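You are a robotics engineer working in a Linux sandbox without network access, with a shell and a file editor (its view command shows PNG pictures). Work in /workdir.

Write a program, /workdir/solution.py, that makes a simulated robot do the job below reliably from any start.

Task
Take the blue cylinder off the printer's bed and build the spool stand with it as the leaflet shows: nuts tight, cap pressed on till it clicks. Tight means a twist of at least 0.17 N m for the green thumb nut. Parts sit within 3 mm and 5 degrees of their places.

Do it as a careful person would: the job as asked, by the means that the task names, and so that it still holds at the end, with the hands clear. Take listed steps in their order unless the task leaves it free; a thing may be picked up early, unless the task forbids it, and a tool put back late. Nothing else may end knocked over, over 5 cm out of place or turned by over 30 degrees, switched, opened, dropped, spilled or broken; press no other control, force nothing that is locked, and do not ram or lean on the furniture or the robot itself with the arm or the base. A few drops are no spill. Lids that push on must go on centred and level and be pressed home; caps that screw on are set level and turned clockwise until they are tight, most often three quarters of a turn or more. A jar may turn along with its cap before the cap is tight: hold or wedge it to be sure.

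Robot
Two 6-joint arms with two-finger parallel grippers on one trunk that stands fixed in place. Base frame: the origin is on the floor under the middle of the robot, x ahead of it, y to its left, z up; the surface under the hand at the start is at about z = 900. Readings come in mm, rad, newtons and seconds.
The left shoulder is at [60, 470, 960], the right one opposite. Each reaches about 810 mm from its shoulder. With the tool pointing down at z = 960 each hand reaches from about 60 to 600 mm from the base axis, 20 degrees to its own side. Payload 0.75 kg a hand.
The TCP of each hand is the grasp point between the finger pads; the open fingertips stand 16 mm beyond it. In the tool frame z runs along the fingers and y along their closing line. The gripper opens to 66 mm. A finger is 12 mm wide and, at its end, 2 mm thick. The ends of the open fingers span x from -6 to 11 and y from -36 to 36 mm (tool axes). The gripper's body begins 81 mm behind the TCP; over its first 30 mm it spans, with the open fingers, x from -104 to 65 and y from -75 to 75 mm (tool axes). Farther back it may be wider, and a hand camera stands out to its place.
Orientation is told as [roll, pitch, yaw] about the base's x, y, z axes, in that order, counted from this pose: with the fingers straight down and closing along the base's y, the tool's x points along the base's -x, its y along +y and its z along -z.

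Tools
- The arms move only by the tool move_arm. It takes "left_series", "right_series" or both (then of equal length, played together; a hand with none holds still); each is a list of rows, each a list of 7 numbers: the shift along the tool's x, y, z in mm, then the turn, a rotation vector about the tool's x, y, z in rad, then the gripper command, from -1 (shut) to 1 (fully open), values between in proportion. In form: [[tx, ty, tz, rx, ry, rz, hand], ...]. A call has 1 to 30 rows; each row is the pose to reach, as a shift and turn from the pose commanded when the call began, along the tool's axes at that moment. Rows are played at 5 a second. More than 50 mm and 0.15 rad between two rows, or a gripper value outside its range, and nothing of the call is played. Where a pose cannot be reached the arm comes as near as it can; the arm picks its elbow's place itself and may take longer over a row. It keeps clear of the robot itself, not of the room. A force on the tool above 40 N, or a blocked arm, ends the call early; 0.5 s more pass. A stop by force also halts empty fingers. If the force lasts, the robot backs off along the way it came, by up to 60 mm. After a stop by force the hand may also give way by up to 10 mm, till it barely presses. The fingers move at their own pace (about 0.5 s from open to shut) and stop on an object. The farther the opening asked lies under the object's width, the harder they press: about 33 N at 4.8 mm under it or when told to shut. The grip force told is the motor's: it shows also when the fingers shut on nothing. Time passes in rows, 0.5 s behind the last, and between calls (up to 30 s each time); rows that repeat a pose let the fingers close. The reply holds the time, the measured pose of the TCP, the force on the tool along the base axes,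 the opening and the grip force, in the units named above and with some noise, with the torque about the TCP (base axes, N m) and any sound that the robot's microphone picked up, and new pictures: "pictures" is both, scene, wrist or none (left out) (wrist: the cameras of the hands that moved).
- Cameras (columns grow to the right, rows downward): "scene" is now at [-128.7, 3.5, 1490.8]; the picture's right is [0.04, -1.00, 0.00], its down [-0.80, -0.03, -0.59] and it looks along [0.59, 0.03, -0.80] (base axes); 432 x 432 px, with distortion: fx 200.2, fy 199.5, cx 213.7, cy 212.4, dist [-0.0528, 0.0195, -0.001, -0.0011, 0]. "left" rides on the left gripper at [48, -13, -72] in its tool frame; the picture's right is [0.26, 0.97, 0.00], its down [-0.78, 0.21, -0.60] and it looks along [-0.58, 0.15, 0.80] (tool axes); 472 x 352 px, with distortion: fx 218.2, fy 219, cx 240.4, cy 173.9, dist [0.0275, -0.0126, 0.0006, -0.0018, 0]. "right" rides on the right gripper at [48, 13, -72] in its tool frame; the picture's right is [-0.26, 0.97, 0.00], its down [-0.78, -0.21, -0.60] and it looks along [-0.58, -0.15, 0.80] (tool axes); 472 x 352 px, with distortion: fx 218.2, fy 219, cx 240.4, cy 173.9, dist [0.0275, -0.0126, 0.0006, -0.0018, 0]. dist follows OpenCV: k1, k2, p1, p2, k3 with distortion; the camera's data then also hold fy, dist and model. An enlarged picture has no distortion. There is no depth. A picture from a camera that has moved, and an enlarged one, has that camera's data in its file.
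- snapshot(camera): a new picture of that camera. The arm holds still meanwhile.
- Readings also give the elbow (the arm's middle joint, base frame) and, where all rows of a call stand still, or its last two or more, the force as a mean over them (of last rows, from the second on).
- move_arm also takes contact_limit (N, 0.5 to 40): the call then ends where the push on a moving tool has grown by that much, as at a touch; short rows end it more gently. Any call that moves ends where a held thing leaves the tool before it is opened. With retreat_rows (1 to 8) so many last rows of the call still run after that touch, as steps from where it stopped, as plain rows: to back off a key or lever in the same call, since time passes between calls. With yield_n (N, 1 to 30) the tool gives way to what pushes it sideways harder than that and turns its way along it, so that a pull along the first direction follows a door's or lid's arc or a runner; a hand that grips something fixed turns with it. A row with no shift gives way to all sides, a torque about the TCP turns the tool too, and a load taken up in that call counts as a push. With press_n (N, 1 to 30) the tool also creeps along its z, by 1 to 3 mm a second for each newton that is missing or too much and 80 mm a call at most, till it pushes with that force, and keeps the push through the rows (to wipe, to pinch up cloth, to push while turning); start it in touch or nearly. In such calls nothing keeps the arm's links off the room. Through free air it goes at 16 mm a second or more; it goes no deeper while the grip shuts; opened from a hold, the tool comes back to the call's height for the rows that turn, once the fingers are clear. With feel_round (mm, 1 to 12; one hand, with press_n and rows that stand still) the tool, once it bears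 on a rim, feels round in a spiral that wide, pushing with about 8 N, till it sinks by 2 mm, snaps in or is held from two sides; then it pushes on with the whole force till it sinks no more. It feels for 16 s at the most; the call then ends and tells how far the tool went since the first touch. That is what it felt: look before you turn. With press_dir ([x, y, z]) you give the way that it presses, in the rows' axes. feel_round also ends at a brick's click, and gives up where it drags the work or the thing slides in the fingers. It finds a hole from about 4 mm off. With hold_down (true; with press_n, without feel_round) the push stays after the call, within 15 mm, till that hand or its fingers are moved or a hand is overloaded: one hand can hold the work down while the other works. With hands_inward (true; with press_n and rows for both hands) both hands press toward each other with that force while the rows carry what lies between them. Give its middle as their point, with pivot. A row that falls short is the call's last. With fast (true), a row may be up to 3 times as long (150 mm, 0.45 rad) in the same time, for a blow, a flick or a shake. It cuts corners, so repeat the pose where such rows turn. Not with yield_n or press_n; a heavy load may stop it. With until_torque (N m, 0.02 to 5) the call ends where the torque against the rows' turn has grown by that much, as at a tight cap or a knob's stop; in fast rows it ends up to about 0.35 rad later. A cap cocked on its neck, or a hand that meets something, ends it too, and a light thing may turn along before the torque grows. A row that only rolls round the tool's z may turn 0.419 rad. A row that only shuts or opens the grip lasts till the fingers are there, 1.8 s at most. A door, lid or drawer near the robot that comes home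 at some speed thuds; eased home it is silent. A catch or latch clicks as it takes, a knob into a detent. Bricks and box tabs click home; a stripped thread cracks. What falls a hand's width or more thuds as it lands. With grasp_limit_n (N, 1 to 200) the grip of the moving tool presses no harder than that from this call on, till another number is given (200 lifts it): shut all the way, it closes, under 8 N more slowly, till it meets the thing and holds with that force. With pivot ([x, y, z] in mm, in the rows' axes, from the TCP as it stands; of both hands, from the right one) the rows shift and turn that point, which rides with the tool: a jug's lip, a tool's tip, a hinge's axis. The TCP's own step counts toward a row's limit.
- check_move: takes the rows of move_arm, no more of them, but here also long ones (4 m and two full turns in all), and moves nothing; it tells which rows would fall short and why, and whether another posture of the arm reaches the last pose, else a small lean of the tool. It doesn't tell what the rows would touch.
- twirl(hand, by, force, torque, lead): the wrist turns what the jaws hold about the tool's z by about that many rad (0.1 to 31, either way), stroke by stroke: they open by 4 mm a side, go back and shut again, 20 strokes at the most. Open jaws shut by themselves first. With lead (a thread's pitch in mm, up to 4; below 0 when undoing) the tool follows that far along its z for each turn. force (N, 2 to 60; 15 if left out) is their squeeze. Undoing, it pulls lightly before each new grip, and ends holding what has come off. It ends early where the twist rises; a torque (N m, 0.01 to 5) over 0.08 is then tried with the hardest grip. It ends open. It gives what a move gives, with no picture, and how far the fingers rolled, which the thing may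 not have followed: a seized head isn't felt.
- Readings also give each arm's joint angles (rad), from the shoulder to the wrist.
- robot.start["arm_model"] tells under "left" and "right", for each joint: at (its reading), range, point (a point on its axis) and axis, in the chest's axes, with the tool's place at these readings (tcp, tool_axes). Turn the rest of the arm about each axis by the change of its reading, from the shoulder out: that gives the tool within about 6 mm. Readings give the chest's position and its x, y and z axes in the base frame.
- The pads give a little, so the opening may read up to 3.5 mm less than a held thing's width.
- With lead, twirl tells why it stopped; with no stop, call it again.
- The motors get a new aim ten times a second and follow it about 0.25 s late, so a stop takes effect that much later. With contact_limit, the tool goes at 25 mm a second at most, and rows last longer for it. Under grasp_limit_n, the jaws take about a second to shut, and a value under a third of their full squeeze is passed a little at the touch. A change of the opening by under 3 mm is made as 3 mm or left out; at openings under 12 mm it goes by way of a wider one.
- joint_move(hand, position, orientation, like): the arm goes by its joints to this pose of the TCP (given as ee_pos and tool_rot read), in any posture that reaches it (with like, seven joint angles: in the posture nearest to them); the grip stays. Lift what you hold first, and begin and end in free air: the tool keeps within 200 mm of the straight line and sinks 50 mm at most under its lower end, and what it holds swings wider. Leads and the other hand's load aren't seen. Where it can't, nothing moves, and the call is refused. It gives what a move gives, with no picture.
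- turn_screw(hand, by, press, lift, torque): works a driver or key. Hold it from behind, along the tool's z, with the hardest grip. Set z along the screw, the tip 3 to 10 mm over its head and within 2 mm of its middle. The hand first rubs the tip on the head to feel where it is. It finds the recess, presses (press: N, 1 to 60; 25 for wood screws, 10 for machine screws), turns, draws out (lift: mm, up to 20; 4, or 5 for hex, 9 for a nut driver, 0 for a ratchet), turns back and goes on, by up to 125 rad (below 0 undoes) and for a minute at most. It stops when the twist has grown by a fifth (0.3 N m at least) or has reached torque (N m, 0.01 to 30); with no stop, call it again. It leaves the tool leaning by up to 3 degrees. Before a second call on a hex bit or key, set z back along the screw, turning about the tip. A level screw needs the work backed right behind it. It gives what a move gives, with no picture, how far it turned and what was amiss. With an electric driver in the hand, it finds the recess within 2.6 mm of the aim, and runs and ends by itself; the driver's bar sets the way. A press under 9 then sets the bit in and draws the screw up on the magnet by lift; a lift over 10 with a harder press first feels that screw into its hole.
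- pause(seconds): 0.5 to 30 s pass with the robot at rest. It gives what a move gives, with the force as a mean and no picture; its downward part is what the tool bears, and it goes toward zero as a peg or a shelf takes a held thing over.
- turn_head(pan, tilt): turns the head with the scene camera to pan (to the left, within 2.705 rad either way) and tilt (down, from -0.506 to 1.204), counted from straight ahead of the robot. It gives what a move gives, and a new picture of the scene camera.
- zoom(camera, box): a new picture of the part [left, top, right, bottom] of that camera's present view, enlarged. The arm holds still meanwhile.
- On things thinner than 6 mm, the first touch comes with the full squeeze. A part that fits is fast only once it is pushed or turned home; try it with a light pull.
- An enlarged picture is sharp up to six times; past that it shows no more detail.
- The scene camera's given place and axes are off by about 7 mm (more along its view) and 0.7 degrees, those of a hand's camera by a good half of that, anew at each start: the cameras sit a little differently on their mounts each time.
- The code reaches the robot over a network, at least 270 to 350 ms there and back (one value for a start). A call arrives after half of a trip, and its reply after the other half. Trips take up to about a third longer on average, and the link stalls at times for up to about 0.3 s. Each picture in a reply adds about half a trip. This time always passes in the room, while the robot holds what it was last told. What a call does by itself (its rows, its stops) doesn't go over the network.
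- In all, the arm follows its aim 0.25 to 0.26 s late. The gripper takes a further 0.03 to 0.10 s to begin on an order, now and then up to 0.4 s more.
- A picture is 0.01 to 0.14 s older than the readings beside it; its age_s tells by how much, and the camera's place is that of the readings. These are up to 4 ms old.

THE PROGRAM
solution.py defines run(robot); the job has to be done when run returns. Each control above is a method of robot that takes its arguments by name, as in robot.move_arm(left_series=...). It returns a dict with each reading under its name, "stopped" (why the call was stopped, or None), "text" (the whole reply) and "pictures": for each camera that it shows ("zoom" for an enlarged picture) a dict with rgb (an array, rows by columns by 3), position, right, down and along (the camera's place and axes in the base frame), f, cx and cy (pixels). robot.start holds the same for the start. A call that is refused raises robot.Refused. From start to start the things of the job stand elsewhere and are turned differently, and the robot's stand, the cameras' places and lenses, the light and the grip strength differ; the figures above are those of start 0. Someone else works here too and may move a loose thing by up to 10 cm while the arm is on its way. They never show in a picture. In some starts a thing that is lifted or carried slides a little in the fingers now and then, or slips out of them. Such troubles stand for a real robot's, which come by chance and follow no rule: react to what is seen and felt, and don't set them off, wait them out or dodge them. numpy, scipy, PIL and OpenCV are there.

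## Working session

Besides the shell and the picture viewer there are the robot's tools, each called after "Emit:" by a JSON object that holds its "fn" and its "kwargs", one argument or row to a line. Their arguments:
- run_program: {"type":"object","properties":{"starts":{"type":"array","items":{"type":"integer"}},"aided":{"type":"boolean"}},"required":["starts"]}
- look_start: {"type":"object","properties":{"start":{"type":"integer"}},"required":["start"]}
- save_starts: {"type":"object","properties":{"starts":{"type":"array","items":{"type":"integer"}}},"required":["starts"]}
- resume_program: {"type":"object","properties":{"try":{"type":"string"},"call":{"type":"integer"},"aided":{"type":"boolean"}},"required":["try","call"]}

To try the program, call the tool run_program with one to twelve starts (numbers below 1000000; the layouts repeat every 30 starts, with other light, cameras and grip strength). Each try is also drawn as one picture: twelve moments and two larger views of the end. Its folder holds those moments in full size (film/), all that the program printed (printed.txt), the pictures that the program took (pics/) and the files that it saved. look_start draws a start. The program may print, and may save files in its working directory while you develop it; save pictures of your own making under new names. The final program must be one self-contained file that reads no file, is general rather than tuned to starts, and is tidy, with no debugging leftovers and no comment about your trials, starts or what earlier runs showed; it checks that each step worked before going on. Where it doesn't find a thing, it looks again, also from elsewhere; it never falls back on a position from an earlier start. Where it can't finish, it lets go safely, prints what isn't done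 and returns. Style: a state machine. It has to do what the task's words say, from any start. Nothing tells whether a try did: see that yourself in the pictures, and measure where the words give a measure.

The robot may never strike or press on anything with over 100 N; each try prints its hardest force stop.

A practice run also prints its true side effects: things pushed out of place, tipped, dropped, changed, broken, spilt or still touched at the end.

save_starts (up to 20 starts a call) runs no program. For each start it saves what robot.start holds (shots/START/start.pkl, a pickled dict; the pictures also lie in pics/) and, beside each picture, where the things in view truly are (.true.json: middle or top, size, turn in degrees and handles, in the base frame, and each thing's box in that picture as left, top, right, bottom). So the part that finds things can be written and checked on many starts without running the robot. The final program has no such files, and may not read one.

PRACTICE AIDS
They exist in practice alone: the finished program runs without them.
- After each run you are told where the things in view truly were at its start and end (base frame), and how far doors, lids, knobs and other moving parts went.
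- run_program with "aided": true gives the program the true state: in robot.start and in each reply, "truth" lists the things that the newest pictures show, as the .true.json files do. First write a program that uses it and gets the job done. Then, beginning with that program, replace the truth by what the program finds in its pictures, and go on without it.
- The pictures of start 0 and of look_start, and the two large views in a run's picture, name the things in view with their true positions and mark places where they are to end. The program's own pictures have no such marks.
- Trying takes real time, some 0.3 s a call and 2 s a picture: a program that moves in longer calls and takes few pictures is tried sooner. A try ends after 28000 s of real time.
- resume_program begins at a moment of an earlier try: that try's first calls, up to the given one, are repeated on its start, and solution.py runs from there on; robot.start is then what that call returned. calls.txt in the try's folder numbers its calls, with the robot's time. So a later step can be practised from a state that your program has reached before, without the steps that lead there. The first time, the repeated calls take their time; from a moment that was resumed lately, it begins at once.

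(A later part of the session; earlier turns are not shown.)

```bash
cd /workdir && ls -la . src dev runs && wc -l src/*.py dev/*.py
```

```text
.:
total 44
drwxr-xr-x  8 agent agent 4096 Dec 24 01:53 .
drwxr-xr-x 22 root  root  4096 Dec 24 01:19 ..
drwxr-xr-x  2 agent agent 4096 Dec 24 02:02 dev
drwxr-xr-x  2 agent agent 4096 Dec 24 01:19 pics
drwxr-xr-x 18 agent agent 4096 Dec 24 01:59 runs
drwxr-xr-x 32 agent agent 4096 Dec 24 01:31 shots
-rw-r--r--  1 agent agent 4947 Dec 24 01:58 solution.py
drwxr-xr-x  2 agent agent 4096 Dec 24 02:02 src
drwxr-xr-x  3 agent agent 4096 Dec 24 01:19 start0

dev:
total 68
drwxr-xr-x 2 agent agent 4096 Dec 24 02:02 .
drwxr-xr-x 8 agent agent 4096 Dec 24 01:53 ..
-rw-r--r-- 1 agent agent  916 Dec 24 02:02 core.py
-rw-r--r-- 1 agent agent 1274 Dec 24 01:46 fric.py
-rw-r--r-- 1 agent agent 1104 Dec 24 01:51 gbase.py
-rw-r--r-- 1 agent agent 2718 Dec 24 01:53 gparts.py
-rw-r--r-- 1 agent agent  882 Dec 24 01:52 kcal.py
-rw-r--r-- 1 agent agent 2431 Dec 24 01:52 kcal2.py
-rw-r--r-- 1 agent agent  653 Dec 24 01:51 kin0.py
-rw-r--r-- 1 agent agent  863 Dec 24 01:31 layouts.py
-rw-r--r-- 1 agent agent 4578 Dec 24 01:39 lib0.py
-rw-r--r-- 1 agent agent  750 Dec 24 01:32 mont.py
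-rw-r--r-- 1 agent agent 1111 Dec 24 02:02 tsurvey.py
-rw-r--r-- 1 agent agent 9218 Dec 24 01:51 vis0.py

runs:
total 72
drwxr-xr-x 18 agent agent 4096 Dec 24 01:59 .
drwxr-xr-x  8 agent agent 4096 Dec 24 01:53 ..
drwxr-xr-x  3 agent agent 4096 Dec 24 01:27 002_start1
drwxr-xr-x  4 agent agent 4096 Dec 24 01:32 004_start0
drwxr-xr-x  4 agent agent 4096 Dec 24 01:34 005_start0
drwxr-xr-x  4 agent agent 4096 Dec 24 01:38 006_start0
drwxr-xr-x  4 agent agent 4096 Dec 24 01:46 007_start0
drwxr-xr-x  4 agent agent 4096 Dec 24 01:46 007_start21
drwxr-xr-x  4 agent agent 4096 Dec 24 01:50 008_start0
drwxr-xr-x  4 agent agent 4096 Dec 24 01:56 009_start0
drwxr-xr-x  4 agent agent 4096 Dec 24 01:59 010_start0
drwxr-xr-x  4 agent agent 4096 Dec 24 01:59 010_start12
drwxr-xr-x  4 agent agent 4096 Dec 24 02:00 010_start16
drwxr-xr-x  4 agent agent 4096 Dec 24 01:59 010_start17
drwxr-xr-x  4 agent agent 4096 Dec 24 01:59 010_start20
drwxr-xr-x  4 agent agent 4096 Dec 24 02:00 010_start21
drwxr-xr-x  4 agent agent 4096 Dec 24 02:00 010_start25
drwxr-xr-x  4 agent agent 4096 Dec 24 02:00 010_start3

src:
total 48
drwxr-xr-x 2 agent agent  4096 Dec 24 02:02 .
drwxr-xr-x 8 agent agent  4096 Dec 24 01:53 ..
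-rw-r--r-- 1 agent agent  6220 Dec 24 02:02 10_geometry.py
-rw-r--r-- 1 agent agent  9990 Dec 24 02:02 20_shapes.py
-rw-r--r-- 1 agent agent 10074 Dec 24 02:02 30_vision.py
-rw-r--r-- 1 agent agent  7007 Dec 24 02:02 40_belief.py
  172 src/10_geometry.py
  191 src/20_shapes.py
  186 src/30_vision.py
  152 src/40_belief.py
   13 dev/core.py
   27 dev/fric.py
   18 dev/gbase.py
   39 dev/gparts.py
   19 dev/kcal.py
   34 dev/kcal2.py
   16 dev/kin0.py
   12 dev/layouts.py
   86 dev/lib0.py
   13 dev/mont.py
   16 dev/tsurvey.py
  151 dev/vis0.py
 1145 total
```

```bash
cd /workdir && cat src/10_geometry.py src/20_shapes.py
```

```text
"""Builds the spool stand: cylinder, clamp, two nuts, bearing, platter, cap.

The outlines of the parts are fitted to the pictures, and one Kalman filter turns the fits into
the places of the parts together with the errors of the joints and cameras. A state machine plans,
makes and checks one step of the leaflet after the other. Lengths are in mm, angles in rad.
"""
import itertools
from dataclasses import dataclass, field

import cv2
import numpy as np
from scipy.spatial.transform import Rotation

TABLE_Z = 900.0
SIDES = ("left", "right")
UP = np.array([0.0, 0.0, 1.0])


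class Setback(Exception):
    """A step did not work out, and the state machine has to take stock."""


# ---------------------------------------------------------------- poses

def frame(place=(0, 0, 0), axes=None):
    pose = np.eye(4)
    pose[:3, 3] = place
    if axes is not None:
        pose[:3, :3] = axes
    return pose


def turned(x=0.0, y=0.0, z=0.0):
    """The pose that is turned by this rotation vector."""
    return frame(axes=cv2.Rodrigues(np.array([x, y, z], float))[0])


def raised(pose, height):
    return frame(UP * height) @ pose


def inverse(pose):
    return frame(-pose[:3, :3].T @ pose[:3, 3], pose[:3, :3].T)


def carry(pose, points):
    return np.asarray(points) @ pose[:3, :3].T + pose[:3, 3]


def from_twist(twist):
    return frame(twist[:3]) @ turned(*twist[3:])


def to_twist(pose):
    return np.r_[pose[:3, 3], Rotation.from_matrix(pose[:3, :3]).as_rotvec()]


def blend(start, end, share):
    return start @ from_twist(share * to_twist(inverse(start) @ end))


def adjoint(pose):
    """Takes a small twist from the pose's own axes to those of its parent."""
    axes = pose[:3, :3]
    return np.block([[axes, np.cross(pose[:3, 3], axes.T).T], [np.zeros((3, 3)), axes]])


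def bearing_of(vector):
    return float(np.arctan2(vector[1], vector[0]))


def tilt_of(pose):
    return float(np.arccos(np.clip(pose[2, 2], -1, 1)))


def wrapped(angle, period=2 * np.pi):
    return (angle + period / 2) % period - period / 2


def length(vectors):
    return np.linalg.norm(vectors, axis=-1)


def circle(radius, height, count):
    angles = np.arange(count) * 2 * np.pi / count
    return np.c_[radius * np.cos(angles), radius * np.sin(angles), np.full(count, float(height))]


# ---------------------------------------------------------------- the arm's build

SHOULDER = {"left": np.array([60.0, 470.0, 960.0]), "right": np.array([60.0, -470.0, 960.0])}
UPPER_ARM, FOREARM, HAND, ELBOW_CRANK = 305.85, 300.0, 199.71, 0.196
JOINT_AXIS = (2, 1, 1, 2, 1, 2)
JOINT_LOW = np.array([-2.9, -1.6, 0.46, -1.25, -1.6, -2.85])
JOINT_HIGH = np.array([2.9, 1.17, 2.85, 1.25, 2.08, 2.85])
FULL_OPENING, FINGERTIP = 66.0, 16.0


def link_frames(side, q):
    """The frames of waist, shoulder, elbow, forearm, wrist and tool."""
    waist = frame(SHOULDER[side]) @ turned(z=q[0])
    shoulder = waist @ turned(y=q[1])
    elbow = shoulder @ frame(UPPER_ARM * np.array([np.sin(ELBOW_CRANK), 0, np.cos(ELBOW_CRANK)])) @ turned(y=q[2])
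    forearm = elbow @ frame(UP * FOREARM) @ turned(z=q[3])
    wrist = forearm @ turned(y=q[4])
    return waist, shoulder, elbow, forearm, wrist, wrist @ frame(UP * HAND) @ turned(z=q[5])


def tool_at(side, q):
    return link_frames(side, q)[-1]


def joint_twists(side, q):
    """How each joint moves the tool, as twists about the base's origin."""
    return np.array([np.r_[np.cross(link[:3, 3], link[:3, axis]), link[:3, axis]]
                     for link, axis in zip(link_frames(side, q), JOINT_AXIS)]).T


def joints_for(side, pose):
    """The joint angles for a pose of the tool, or None where it is out of reach."""
    wrist = pose[:3, 3] - HAND * pose[:3, 2] - SHOULDER[side]
    span = length(wrist)
    cosine = (span ** 2 - UPPER_ARM ** 2 - FOREARM ** 2) / (2 * UPPER_ARM * FOREARM)
    if abs(cosine) > 0.985:
        return None
    bend = np.arccos(cosine)
    upper = np.arccos(wrist[2] / span) - np.arctan2(FOREARM * np.sin(bend), UPPER_ARM + FOREARM * cosine)
    rest = (turned(z=bearing_of(wrist)) @ turned(y=upper + bend))[:3, :3].T @ pose[:3, :3]
    roll = np.arctan(rest[1, 2] * rest[0, 2] / (rest[0, 2] ** 2 + 1e-4))
    rest = turned(z=-roll)[:3, :3] @ rest
    if abs(rest[1, 2]) > 0.02:
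        return None
    return np.array([bearing_of(wrist), upper - ELBOW_CRANK, bend + ELBOW_CRANK, roll,
                     np.arctan2(rest[0, 2], rest[2, 2]), np.arctan2(rest[1, 0], rest[1, 1])])


def tool_pose(place, heading, lean):
    """Fingers that close level and across the heading, and lean from straight down towards it."""
    return frame(place) @ turned(z=heading) @ turned(y=np.pi - lean)


def heading_to(side, place):
    return bearing_of(np.asarray(place)[:2] - SHOULDER[side][:2])


def camera_mount(side):
    sign = 1 if side == "left" else -1
    axes = [[0.256 * sign, 0.9667, 0], [-0.7757, 0.2055 * sign, -0.5967], [-0.5768, 0.1528 * sign, 0.8025]]
    return frame((48.2, -12.9 * sign, -72), Rotation.from_matrix(np.transpose(axes)).as_matrix())


FINGER_BALLS = np.array([(x * sign, y, z, radius) for sign in (-1, 1) for x, y, z, radius in (
    (3, 1, 12, 4), (5, 3, 3, 5), (6, 5, -8, 7), (8, 7, -21, 9), (10, 9, -36, 12), (11, 10, -53, 13),
    (10, 10, -70, 13))], float)
PALM_BALLS = np.array([(x, y, -97, 16) for x in (-13, 13) for y in range(-60, 61, 20)]
                      + [(x, y, z, 22) for x, z in ((-83, -103), (-52, -116)) for y in (-13, 13)]
                      + [(51, y, -78, 14) for y in (-13, 13)]
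                      + [(0, 0, z, 36) for z in (-135, -168, -200)], float)


def body_balls(side, q, opening):
    """Balls (x, y, z, radius) that cover the fingers first, then the hand and the arm."""
    _, shoulder, elbow, forearm, _, tool = link_frames(side, q)
    finger = FINGER_BALLS + (0, opening / 2, 0, 0)
    hand = np.vstack([finger, finger * (1, -1, 1, 1), PALM_BALLS])
    return np.vstack([
        np.c_[carry(tool, hand[:, :3]), hand[:, 3]],
        np.c_[carry(forearm, [(-5, 0, -35), (-8, 0, -70)]), np.full(2, 40)],
        np.c_[carry(elbow, np.arange(0, 201, 33)[:, None] * UP), np.full(7, 30)],
        np.c_[np.linspace(shoulder[:3, 3], elbow[:3, 3], 6), np.full(6, 42)]])


# ---------------------------------------------------------------- shapes
# Each solid gives its outline as seen from an eye: points, tangents, outward normals and the
# sign of the step in the picture's channel on the way out (0: either).

class Lathe:
    """A turned solid; its profile (radius, height) runs outwards, upwards and back inwards."""

    def __init__(self, profile, x=0.0, step=-1, skip=()):
        self.profile, self.origin = np.array(profile, float), np.array([x, 0.0, 0.0])
        self.step, self.skip = step, skip
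        self.runs = np.roll(self.profile, -1, 0) - self.profile
        self.normals = self.runs[:, ::-1] * (1, -1) / length(self.runs)[:, None]
        cells = np.round((self.profile + (0, 1)) * 5).astype(np.int32)
        self.section = cv2.fillPoly(np.zeros(cells.max(0)[::-1] + 2, np.uint8), [cells], 1)

    def holds(self, points):
        rows = np.clip((points[..., 2] + 1.1) * 5, 0, self.section.shape[0] - 1)
        radius = np.hypot(points[..., 0] - self.origin[0], points[..., 1])
        columns = np.minimum((radius + 0.1) * 5, self.section.shape[1] - 1)
        return self.section[rows.astype(int), columns.astype(int)] > 0

    def outline(self, eye):
        eye = eye - self.origin
        for i, (radius, height) in enumerate(self.profile):
            before, after, run = self.normals[i - 1], self.normals[i], self.runs[i]
            if radius > 0 and i not in self.skip and before[0] * after[1] > before[1] * after[0]:
                out = circle(1, 0, int(20 + 2.2 * radius))
                points = out * radius + UP * height
                faces = [((eye - points) * (out * n[0] + UP * n[1])).sum(1) > 0 for n in (before, after)]
                points, out = points[faces[0] != faces[1]], out[faces[0] != faces[1]]
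                mean = (before + after) / length(before + after)
                yield points + self.origin, np.cross(UP, out), out * mean[0] + UP * mean[1], self.step
            if radius > 0 and after[0] > 0.1:
                cosine = (radius - (eye[2] - height) * after[1] / after[0]) / max(length(eye[:2]), 1e-6)
                count = max(1, int(length(run) / (1.2 if radius < 13 else 2.5)))
                shares = (np.arange(count)[:, None] + 0.5) / count
                for sign in (-1, 1) if abs(cosine) < 1 else ():
                    out = turned(z=bearing_of(eye) + sign * np.arccos(cosine))[:3, 0]
                    along = out * run[0] + UP * run[1]
                    yield (self.origin + out * radius + UP * height + shares * along, along / length(along),
                           out * after[0] + UP * after[1], self.step)


class Block:
    """A box; with no step it only hides what lies behind it."""

    def __init__(self, low, high, step=-1, pose=np.eye(4)):
        self.ends, self.step, self.pose = np.array([low, high], float), step, pose

    def holds(self, points):
        points = carry(inverse(self.pose), points)
        return ((points > self.ends[0]) & (points < self.ends[1])).all(-1)

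    def distance(self, points):
        beyond = abs(carry(inverse(self.pose), points) - self.ends.mean(0)) - (self.ends[1] - self.ends[0]) / 2
        return length(np.maximum(beyond, 0)) + np.minimum(beyond.max(-1), 0)

    def outline(self, eye):
        axes = self.pose[:3, :3].T
        for a, i, j in itertools.product(range(3), (0, 1), (0, 1)) if self.step is not None else ():
            b, c = (a + 1) % 3, (a + 2) % 3
            along = np.arange(self.ends[0, a] + 2, self.ends[1, a] - 1.5, 3.5)
            points = np.zeros((len(along), 3))
            points[:, a], points[:, b], points[:, c] = along, self.ends[i, b], self.ends[j, c]
            points = carry(self.pose, points)
            one, other = axes[b] * (2 * i - 1), axes[c] * (2 * j - 1)
            rim = ((eye - points) @ one > 0) != ((eye - points) @ other > 0)
            yield points[rim], axes[a], (one + other) / np.sqrt(2), self.step


class Rim:
    """A circle on a flat face, across which the shade changes."""

    def __init__(self, radius, height, step, pose=np.eye(4)):
        count = int(20 + 2 * radius)
        self.points = carry(pose, circle(radius, height, count))
        self.out, self.axis, self.step = circle(1, 0, count) @ pose[:3, :3].T, pose[:3, 2], step

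    def holds(self, points):
        return np.zeros(points.shape[:-1], bool)

    def outline(self, eye):
        sight = eye - self.points
        seen = sight @ self.axis > 0.12 * length(sight)
        yield self.points[seen], np.cross(self.axis, self.out[seen]), self.out[seen], self.step


class Drum:
    """A plain cylinder to keep clear of."""

    def __init__(self, radius, low, high, x=0.0):
        self.radius, self.low, self.high, self.x = radius, low, high, x

    def distance(self, points):
        out = np.hypot(points[..., 0] - self.x, points[..., 1]) - self.radius
        over = np.maximum(points[..., 2] - self.high, self.low - points[..., 2])
        return np.hypot(np.maximum(out, 0), np.maximum(over, 0)) + np.minimum(np.maximum(out, over), 0)

    def skin(self):
        heights = np.linspace(self.low, self.high, 2 + int((self.high - self.low) / 25))
        return np.vstack([circle(self.radius, z, int(6 + self.radius / 3)) for z in heights]) + (self.x, 0, 0)


@dataclass
class Shape:
    channel: str
    solids: list
    bulk: list
    marks: tuple = ()
    heading_marks: tuple = ()
    headings: tuple = (0.0,)


def ring_marks(*pairs):
    """Pairs of circles (radius, height); the channel is stronger on the first than on the second."""
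    return tuple(np.vstack([circle(*pair[k], 16) for pair in pairs]) for k in (0, 1))


STUD_X, STUD_TOP, PLATE_TOP, POST_HEIGHT, CYLINDER_HEIGHT, BED_HEIGHT = 62.0, 63.0, 13.0, 32.0, 136.0, 93.0
HALF_TURN = tuple(np.radians(np.arange(-90, 90, 3)))
PLATE_EDGE = np.array([(x, y * 55, 8) for x in range(-75, 76, 25) for y in (-1, 1)]
                      + [(x * 90, y, 8) for x in (-1, 1) for y in range(-40, 41, 20)], float)
CLAMP_SPINE = np.array([(x * sign, 0, 31) for x in (40, 46, 52, 68) for sign in (-1, 1)] * 2, float)
SHAFT_SPINE = np.array([(0, 0, z) for z in range(55, 130, 10)] * 2, float)
ACROSS = np.repeat([(0, 1.0, 0), (0, -1.0, 0)], 8, axis=0)
SHEET = turned(y=-1.10)
PANEL = SHEET @ frame((48, 0, 0))
LABEL = np.array([(0, y, 402) for y in (-105, -99, 99, 105)] * 2, float)

SHAPES = {
    "base": Shape(
        "grey", [Block((-89.7, -54.5, 2.3), (89.7, 54.5, 12.9), 1), Rim(32.85, 18.6, 1), Rim(36.7, 18.6, -1)],
        [Block((-90, -55, 0), (90, 55, PLATE_TOP)), Drum(37, 0, 19)],
        ring_marks(((34.8, 18.6), (26, 18.6)), ((34.8, 18.6), (43, 18.6))),
        (PLATE_EDGE * (1.14, 1.22, 1), PLATE_EDGE * (0.92, 0.86, 1)), HALF_TURN),
    "stud": Shape(
        "grey", [Lathe([(0, 13), (2.85, 13), (2.85, 61.6), (1.5, 63), (0, 63)], step=0, skip=(1,))],
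        [Drum(3, 0, STUD_TOP)]),
    "cylinder": Shape(
        "blue", [Lathe([(0, 0), (30.5, 0), (31, 0.5), (31, 10.5), (15, 47.3), (14.8, 130), (10, 136), (0, 136)])],
        [Drum(31, 0, 22), Drum(24, 22, 42), Drum(15, 42, CYLINDER_HEIGHT)],
        (np.vstack([SHAFT_SPINE, circle(25, 3, 16)[4:13], (0, 0, 128)]),
         np.vstack([SHAFT_SPINE + 22 * ACROSS, circle(39, 0, 16)[4:13], (0, 0, 150)]))),
    "clamp": Shape(
        "red", [Lathe([(29, 23), (31, 23), (31, 33.6), (23.2, 50), (16, 50), (16, 48)]),
                Block((29, -8.8, 25.5), (55, 8.8, 31.6)), Block((-55, -8.8, 25.5), (-29, 8.8, 31.6))]
        + [Lathe([(0, 0), (9.2, 0), (9.2, 31.5), (8.5, 32.2), (0, 32.2)], x) for x in (-STUD_X, STUD_X)],
        [Drum(31, 23, 40), Drum(26, 40, 50)] + [Drum(9.5, 0, POST_HEIGHT, x) for x in (-62, 62)]
        + [Drum(10, 25, POST_HEIGHT, x) for x in (-49, -37, 37, 49)],
        ring_marks(((19.5, 50), (54, 35)), ((26, 42), (54, 35))),
        (CLAMP_SPINE, CLAMP_SPINE + 28 * ACROSS), HALF_TURN),
    "nut": Shape(
        "green", [Lathe([(0, 0), (7.8, 0), (7.8, 4.6), (11.5, 4.6), (12.3, 5.4), (12.3, 13.1), (10.4, 15), (0, 15)]),
                  Rim(3.3, 15, 1)],
        [Drum(12.5, 0, 15)], ring_marks(((8, 15), (24, 8)))),
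    "bearing": Shape(
        "grey", [Lathe([(16.5, 0), (27.3, 0), (27.3, 12), (16.5, 12)], step=0, skip=range(4)),
                 Rim(16.7, 12, 0), Rim(19.5, 12, -1), Rim(24.3, 12, 1), Rim(27.2, 12, 0)],
        [Drum(27.5, 0, 12)], ring_marks(((18, 12), (21.9, 12)), ((25.9, 12), (21.9, 12)))),
    "platter": Shape(
        "grey", [Lathe([(16.2, 0), (50, 0), (50, 4), (25, 4), (25, 52), (16.2, 52)], step=0, skip=range(6)),
                 Rim(16.2, 52, 1), Rim(24.7, 52, -1), Rim(50, 4, -1)],
        [Drum(50, 0, 4), Drum(25, 4, 52)],
        ring_marks(((20.5, 52), (13, 52)), ((22, 52), (8, 52)), ((45, 4), (56, 2)))),
    "cap": Shape(
        "red", [Lathe([(0, 0), (21.1, 0), (21.1, 17.8), (18, 21.1), (0, 21.1)])],
        [Drum(21, 0, 21)], ring_marks(((15, 21), (36, 10)), ((6, 21), (36, 10)))),
    "leaflet": Shape(
        "grey", [Block((-31, -51, 0), (31, 51, 0.1), 1, PANEL), Rim(28.3, 0.2, -1, PANEL),
                 Block((0, -74, -4), (297, 346, -1), None, SHEET)],
        [Block((-3, -76, -6), (299, 348, 3), pose=SHEET), Block((60, -72, 0), (135, 345, 125)),
         Block((130, -72, 0), (195, 345, 65))],
        (carry(PANEL, circle(21, 0, 16)[[1, 3, 5, 7, 9, 11, 13, 15] * 2]),
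         carry(PANEL, [(x, y, 0) for x in (-24, -16, 16, 24) for y in (-44, -34, 34, 44)]))),
    "printer": Shape(
        "purple", [Block((0, y - 9, 391), (0.1, y + 9, 413)) for y in (-102, 102)],
        [Block((-8, 150, 0), (130, 205, 430)), Block((-22, -375, 0), (150, -158, 430)),
         Block((-8, -160, 345), (130, 160, 430)), Block((10, -160, 272), (130, 110, 350)),
         Block((-45, -92, 0), (200, 92, 92)), Block((-72, -58, 0), (0, 58, 70)), Block((-8, -160, 0), (130, 160, 60))],
        (LABEL, LABEL + np.repeat([(0, 0, 22), (0, 0, -22)], 4, axis=0))),
}


def kind_of(name):
    return name.split()[0]


def shape_of(name):
    return SHAPES[kind_of(name)]
```

```bash
cd /workdir && cat src/30_vision.py src/40_belief.py
```

```text
# ---------------------------------------------------------------- pictures

class View:
    """One picture, split into channels that each bring out a kind of part."""

    def __init__(self, camera, picture):
        self.camera, self.rgb = camera, picture["rgb"]
        self.size = np.array(self.rgb.shape[1::-1])
        self.focal = np.array([picture["f"], picture.get("fy", picture["f"])])
        self.centre = np.array([picture["cx"], picture["cy"]])
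        self.distortion = picture.get("dist", np.zeros(5))
        self.covered = np.zeros(self.rgb.shape[:2], np.uint8)
        image = cv2.GaussianBlur(self.rgb.astype(np.float32), (0, 0), 0.7)
        pale = image[(image.min(2) > 0.62 * image.max(2)) & (image.min(2) > 50) & (image.max(2) < 245)]
        if len(pale) > 500:
            image /= np.median(pale / pale.mean(1, keepdims=True), axis=0)
        red, green, blue = image.transpose(2, 0, 1)
        self.channels = {"grey": (red + green + blue) / 3, "red": red - green, "blue": blue - red,
                         "green": green - (red + blue) / 2, "purple": 3 * (np.minimum(red, blue) - green)}

    def pixels(self, points):
        """Where points, given in the camera's frame, lie in the picture."""
        depth = np.maximum(points[..., 2], 1.0)
        x, y = points[..., 0] / depth, points[..., 1] / depth
        k1, k2, p1, p2 = self.distortion[:4]
        square = np.minimum(x * x + y * y, 3)
        bulge = 1 + k1 * square + k2 * square ** 2 + 2 * np.clip(p1 * y + p2 * x, -0.02, 0.02)
        return np.stack([x * bulge + p2 * square, y * bulge + p1 * square], -1) * self.focal + self.centre

    def shows(self, pixels):
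        inside = ((pixels > 3) & (pixels < self.size - 4)).all(-1)
        cells = np.where(inside[..., None], pixels, 0).astype(int)
        return inside & (self.covered[cells[..., 1], cells[..., 0]] == 0)

    def cover(self, points):
        """Marks what lies within these points' hull as hidden."""
        if (points[:, 2] > 0).all():
            corners = np.clip(self.pixels(points), -2e4, 2e4).astype(np.int32)
            cv2.fillConvexPoly(self.covered, cv2.convexHull(corners), 1)

    def slopes(self, pose, points):
        """How the pixels of a body's points move with each part of its twist."""
        here = self.pixels(carry(pose, points))
        return np.stack([self.pixels(carry(pose @ from_twist(step), points)) - here
                         for step in np.eye(6) * 1e-4], -1) / 1e-4


def sample(image, pixels):
    return cv2.remap(image, pixels.astype(np.float32), None, cv2.INTER_LINEAR, borderMode=cv2.BORDER_REPLICATE)


class Outline:
    """The edges of a shape that a view should show, with the shape at a pose in the camera's frame."""

    SIGHT_STEPS = np.r_[np.arange(1.5, 16, 1.0), np.arange(16, 170, 2.5)][:, None]

    def __init__(self, view, shape, pose, others):
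        eye = inverse(pose)[:3, 3]
        rows = [np.c_[points, np.broadcast_to(along, points.shape), np.broadcast_to(out, points.shape),
                      np.full(len(points), step)]
                for solid in shape.solids for points, along, out, step in solid.outline(eye)]
        rows = np.vstack(rows + [np.zeros((0, 10))])
        self.whole = len(rows)
        rows = rows[view.shows(view.pixels(carry(pose, rows[:, :3]))) & (carry(pose, rows[:, :3])[:, 2] > 15)]
        sight = (eye - rows[:, :3]) / length(eye - rows[:, :3])[:, None]
        rays = (rows[:, :3] + 0.3 * (rows[:, 6:9] + UP * (rows[:, 8:9] >= 0)))[:, None] \
            + sight[:, None] * np.minimum(self.SIGHT_STEPS, length(eye - rows[:, :3])[:, None, None])
        free = np.ones(len(rows), bool)
        for other, where in [(shape, pose)] + others:
            local = carry(inverse(where) @ pose, rays)
            for solid in other.solids:
                free &= ~solid.holds(local).any(1)
        rows = rows[free]
        self.points, self.steps = rows[:, :3], rows[:, 9]
        self.pixels = view.pixels(carry(pose, self.points))
        along, out = (view.pixels(carry(pose, self.points + 0.1 * rows[:, k:k + 3])) - self.pixels for k in (3, 6))
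        self.along = along / np.maximum(length(along), 1e-9)[:, None]
        across = self.along[:, ::-1] * (-1, 1)
        self.across = across * np.sign((across * out).sum(1))[:, None]

    def signed(self, slopes):
        return np.where(self.steps[:, None] == 0, abs(slopes), slopes * self.steps[:, None])

    def best_shift(self, image, spread):
        """The shift in the picture, within about this covariance, that puts most of it on edges."""
        reach = min(3 * np.sqrt(np.linalg.eigvalsh(spread)[1]), 120)
        stride = max(1.5, reach / 30)
        line = np.arange(-np.ceil(reach / stride), np.ceil(reach / stride) + 1) * stride
        shifts = np.stack(np.meshgrid(line, line), -1).reshape(-1, 2)
        image = cv2.GaussianBlur(image, (0, 0), stride * 0.6)
        ahead, behind = (sample(image, (self.pixels + s * self.across)[:, None] + shifts) for s in (stride, -stride))
        score = np.sqrt(np.clip(self.signed(ahead - behind), 0, 50)).mean(0)
        score *= 1 - 0.015 * (shifts @ np.linalg.inv(spread) * shifts).sum(1)
        return shifts[score.argmax()]

    def nearest_edges(self, image, pixels, reach):
        """For each point the pixel of the edge across it, and whether there is one."""
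        offsets = np.arange(-reach - 1, reach + 1.01, 0.5)
        line = self.across[:, None] * offsets[:, None]
        profile = sum(sample(image, (pixels + k * self.along)[:, None] + line) for k in (-1, 0, 1)) / 3
        slopes = self.signed(profile[:, 2:] - profile[:, :-2])
        before, here, after = slopes[:, :-2], slopes[:, 1:-1], slopes[:, 2:]
        peaks = (here >= before) & (here > after) & (here > 2.2)
        score = peaks * np.sqrt(abs(here)) * np.exp(-0.5 * (offsets[2:-2] / reach) ** 2)
        best = np.arange(len(score)), score.argmax(1)
        fine = 0.25 * (before - after)[best] / np.minimum((before - 2 * here + after)[best], -1e-3)
        found = score[best] > 0
        return pixels + self.across * (found * (offsets[2:-2][best[1]] + fine))[:, None], found, here[best]


@dataclass
class Fit:
    """A shape's pose in the camera's frame, with what the picture alone says about it."""
    pose: np.ndarray
    quality: float = 0.0
    share: float = 0.0
    contrast: float = 0.0
    information: np.ndarray = None
    pull: np.ndarray = None

    @property
    def good(self):
        return self.quality > 0.6 and self.contrast > 4.5


def fit_shape(view, shape, guess, spread, others=()):
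    """Moves a shape from a guess with this covariance until its outline lies on the picture's edges."""
    image, pose, firmness = view.channels[shape.channel], guess, np.linalg.inv(spread)
    outline = Outline(view, shape, pose, list(others))
    if len(outline.points) < 12:
        return Fit(pose)
    middle = outline.points.mean(0, keepdims=True)
    scale = view.focal[0] / length(carry(pose, middle))[0]
    slopes = view.slopes(pose, middle)[0]
    blur = slopes @ spread @ slopes.T + np.eye(2)
    if np.trace(blur) > 8:
        pose = pose @ from_twist(spread @ slopes.T @ np.linalg.solve(blur, outline.best_shift(image, blur)))
    grain = np.hypot(0.3, 0.12 * scale)
    for stage, reach in enumerate(np.ceil(np.array([16, 10, 6, 4]) * grain)):
        if stage % 2 == 0:
            outline = Outline(view, shape, pose, list(others))
        if len(outline.points) < 12:
            return Fit(pose)
        edges, found, strength = outline.nearest_edges(image, view.pixels(carry(pose, outline.points)), reach)
        slopes = np.einsum("nk,nkj->nj", outline.across, view.slopes(pose, outline.points))
        for _ in range(5):
            misses = ((edges - view.pixels(carry(pose, outline.points))) * outline.across).sum(1)
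            weights = found / (1 + (3 * misses / reach) ** 2) ** 2 * min(0.3, 16 / len(found)) / grain ** 2
            information, pull = slopes.T @ (slopes * weights[:, None]), slopes.T @ (weights * misses)
            step = np.linalg.solve(information + firmness, pull + firmness @ to_twist(inverse(pose) @ guess))
            pose = pose @ from_twist(step)
    on_edge = found & (abs(misses) < 2.6 * grain)
    contrast = float(np.median(strength[on_edge])) if on_edge.any() else 0.0
    return Fit(pose, on_edge.mean(), len(found) / outline.whole, contrast, information, pull - information @ step)


def candidates(view, camera, shape, level, region, count):
    """Upright poses on a level, within a region (low and high corner), where a shape's marks show best."""
    to_camera, image = inverse(camera), view.channels[shape.channel]
    pad = int(max(abs(points[:, :2]).max() for points in shape.marks)) + 1
    low, size = np.array(region[0], int), (np.array(region[1]) - region[0]).astype(int)
    grid = np.stack(np.meshgrid(*(np.arange(-pad, n + pad) for n in size), indexing="ij"), -1) + low
    flat = (grid @ to_camera[:3, :2].T + to_camera[:3, 3]).astype(np.float32)
    layers = {}

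    def shade(point):
        x, y, z = np.round(point + (pad, pad, level)).astype(int)
        if z not in layers:
            pixels = view.pixels(flat + to_camera[:3, 2] * z)
            layers[z] = np.where(view.shows(pixels), sample(image, pixels), np.nan)
        return layers[z][x:x + size[0], y:y + size[1]]

    score = sum(np.nan_to_num(np.tanh((shade(a) - shade(b)) / 35)) for a, b in zip(*shape.marks)) / len(shape.marks[0])
    for _ in range(count):
        x, y = np.unravel_index(score.argmax(), score.shape)
        if score[x, y] < 0.2:
            return
        score[max(x - 15, 0):x + 16, max(y - 15, 0):y + 16] = 0
        poses = [frame((*(low + (x, y)), level)) @ turned(z=heading) for heading in shape.headings]
        if shape.heading_marks:
            strong, weak = (sample(image, np.array([view.pixels(carry(to_camera @ pose, points)) for pose in poses]))
                            for points in shape.heading_marks)
            poses = [poses[np.tanh((strong - weak) / 60).sum(1).argmax()]]
        yield poses[0]


# ---------------------------------------------------------------- what is where

RESTING = (8, 8, 0.2, 0.002, 0.002, 0.08)
JOINT_ERROR = (0.02, 0.008, 0.012, 0.05, 0.05, 0.06)
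WOBBLE = np.array([0.4, 0.4, 0.5, 0.003, 0.003, 0.003])
FIT_FLOOR = np.diag(np.square([0.1, 0.1, 0.1, 0.002, 0.002, 0.002]))


class Belief:
    """A Kalman filter over a tree of poses: hands, cameras and things, and the joints' zero errors."""

    def __init__(self):
        self.parent, self.local, self.slot = {}, {}, {}
        self.spread = np.zeros((0, 0))
        self.read = {}
        self.zero = {side: np.zeros(6) for side in SIDES}
        for side in SIDES:
            self.reset(side + " joints", JOINT_ERROR)
            self.put(side, None, np.eye(4), WOBBLE)
            self.put(side + " camera", side, camera_mount(side), (3, 3, 4, 0.006, 0.006, 0.006))

    def reset(self, name, sigma):
        if name not in self.slot:
            self.slot[name] = slice(len(self.spread), len(self.spread) + 6)
            self.spread = np.pad(self.spread, (0, 6))
        self.spread[self.slot[name]] = self.spread[:, self.slot[name]] = 0
        self.loosen(name, sigma)

    def loosen(self, name, sigma):
        self.spread[self.slot[name], self.slot[name]] += np.diag(np.square(sigma))

    def put(self, name, parent, local, sigma):
        self.parent[name], self.local[name] = parent, local
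        self.reset(name, sigma)

    def forget(self, name):
        self.parent.pop(name, None)
        self.local.pop(name, None)

    def things(self):
        return [name for name in self.local if kind_of(name) in SHAPES]

    def joints(self, side):
        return self.read[side] + self.zero[side]

    def arm_moved(self, side, reading):
        """Takes a new reading of the joints; what was known of the hand's wobble fades with the way."""
        keep = np.exp(-length(reading - self.read.get(side, reading)) / 0.5)
        self.read[side] = reading
        self.local[side] = blend(np.eye(4), self.local[side], keep)
        self.spread[self.slot[side]] *= keep
        self.spread[:, self.slot[side]] *= keep
        self.loosen(side, WOBBLE * np.sqrt(1 - keep ** 2))

    def pose(self, name):
        if name is None:
            return np.eye(4)
        above = tool_at(name, self.joints(name)) if name in SIDES else self.pose(self.parent[name])
        return above @ self.local[name]

    def place(self, name):
        return self.pose(name)[:3, 3]

    def sensitivity(self, name):
        if name is None:
            return np.zeros((6, len(self.spread)))
        rows = self.sensitivity(self.parent[name])
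        rows[:, self.slot[name]] = adjoint(self.pose(name))
        if name in SIDES:
            rows[:, self.slot[name + " joints"]] = joint_twists(name, self.joints(name))
        return rows

    def relative(self, name, other):
        """A pose in another's frame, and how its twist depends on the filter's errors."""
        pose = self.pose(name)
        slopes = adjoint(inverse(pose)) @ (self.sensitivity(name) - self.sensitivity(other))
        return inverse(self.pose(other)) @ pose, slopes

    def attach(self, name, parent):
        self.local[name], slopes = self.relative(name, parent)
        self.parent[name] = parent
        change = np.eye(len(self.spread))
        change[self.slot[name]] = slopes
        self.spread = change @ self.spread @ change.T

    def correct(self, slopes, misses, noise, gate=np.inf):
        """The Kalman update; it is left out where the misses are beyond the gate."""
        weight = np.linalg.inv(slopes @ self.spread @ slopes.T + noise)
        if misses @ weight @ misses > gate:
            return False
        gain = self.spread @ slopes.T @ weight
        change = gain @ misses
        self.spread = self.spread - gain @ slopes @ self.spread
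        self.spread = (self.spread + self.spread.T) / 2
        for name in self.local:
            self.local[name] = self.local[name] @ from_twist(change[self.slot[name]])
        for side in SIDES:
            self.zero[side] += change[self.slot[side + " joints"]]
        return True

    def others_in(self, view, name, place):
        """The known things that may stand between a view's camera and a place."""
        camera = self.pose(view.camera)
        way = np.linspace(place, camera[:3, 3], 30)
        return [(shape_of(other), inverse(camera) @ self.pose(other)) for other in self.things()
                if other != name and self.distance(other, way).min() < 95]

    def distance(self, name, points):
        local = carry(inverse(self.pose(name)), points)
        return np.min([solid.distance(local) for solid in shape_of(name).bulk], axis=0)

    def match(self, view, name):
        guess, slopes = self.relative(name, view.camera)
        spread = 2 * slopes @ self.spread @ slopes.T + 9 * FIT_FLOOR
        return fit_shape(view, shape_of(name), guess, spread, self.others_in(view, name, self.place(name)))

    def accept(self, view, name, fit):
        """Learns from a fit, if it is a good one and agrees with what is known."""
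        if not fit.good:
            return False
        guess, slopes = self.relative(name, view.camera)
        values, vectors = np.linalg.eigh(fit.information)
        vectors, roots = vectors[:, values > 1e-4].T, np.sqrt(values[values > 1e-4])
        whiten = roots[:, None] * vectors
        misses = whiten @ to_twist(inverse(guess) @ fit.pose) + vectors @ fit.pull / roots
        return self.correct(whiten @ slopes, misses, np.eye(len(roots)) + whiten @ FIT_FLOOR @ whiten.T, gate=40)

    def see(self, view, name):
        return self.accept(view, name, self.match(view, name))

    def discover(self, views, name, region, level=TABLE_Z, sigma=RESTING):
        """Looks for a thing that stands upright anywhere in a region, and tells whether it was found."""
        self.forget(name)
        twins = [self.place(other) for other in self.things() if kind_of(other) == kind_of(name)]
        found = []
        for view in views:
            for pose in candidates(view, self.pose(view.camera), shape_of(name), level, region, 3 + len(twins)):
                if all(length(pose[:2, 3] - twin[:2]) > 18 for twin in twins):
                    self.put(name, None, pose, np.multiply(sigma, 0.3))
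                    guess, slopes = self.relative(name, view.camera)
                    spread = self.spread[self.slot[name], self.slot[name]] + 100 * FIT_FLOOR
                    fit = fit_shape(view, shape_of(name), guess, spread, self.others_in(view, name, pose[:3, 3]))
                    if fit.good and fit.share > 0.4:
                        found.append((fit.quality * (fit.share * min(fit.contrast, 15)) ** 0.3, view, pose, fit))
        for _, view, pose, fit in sorted(found, key=lambda entry: -entry[0]):
            self.put(name, None, pose, np.multiply(sigma, (4, 4, 1, 1, 1, 4)))
            if self.accept(view, name, fit):
                return True
        self.forget(name)
        return False
```

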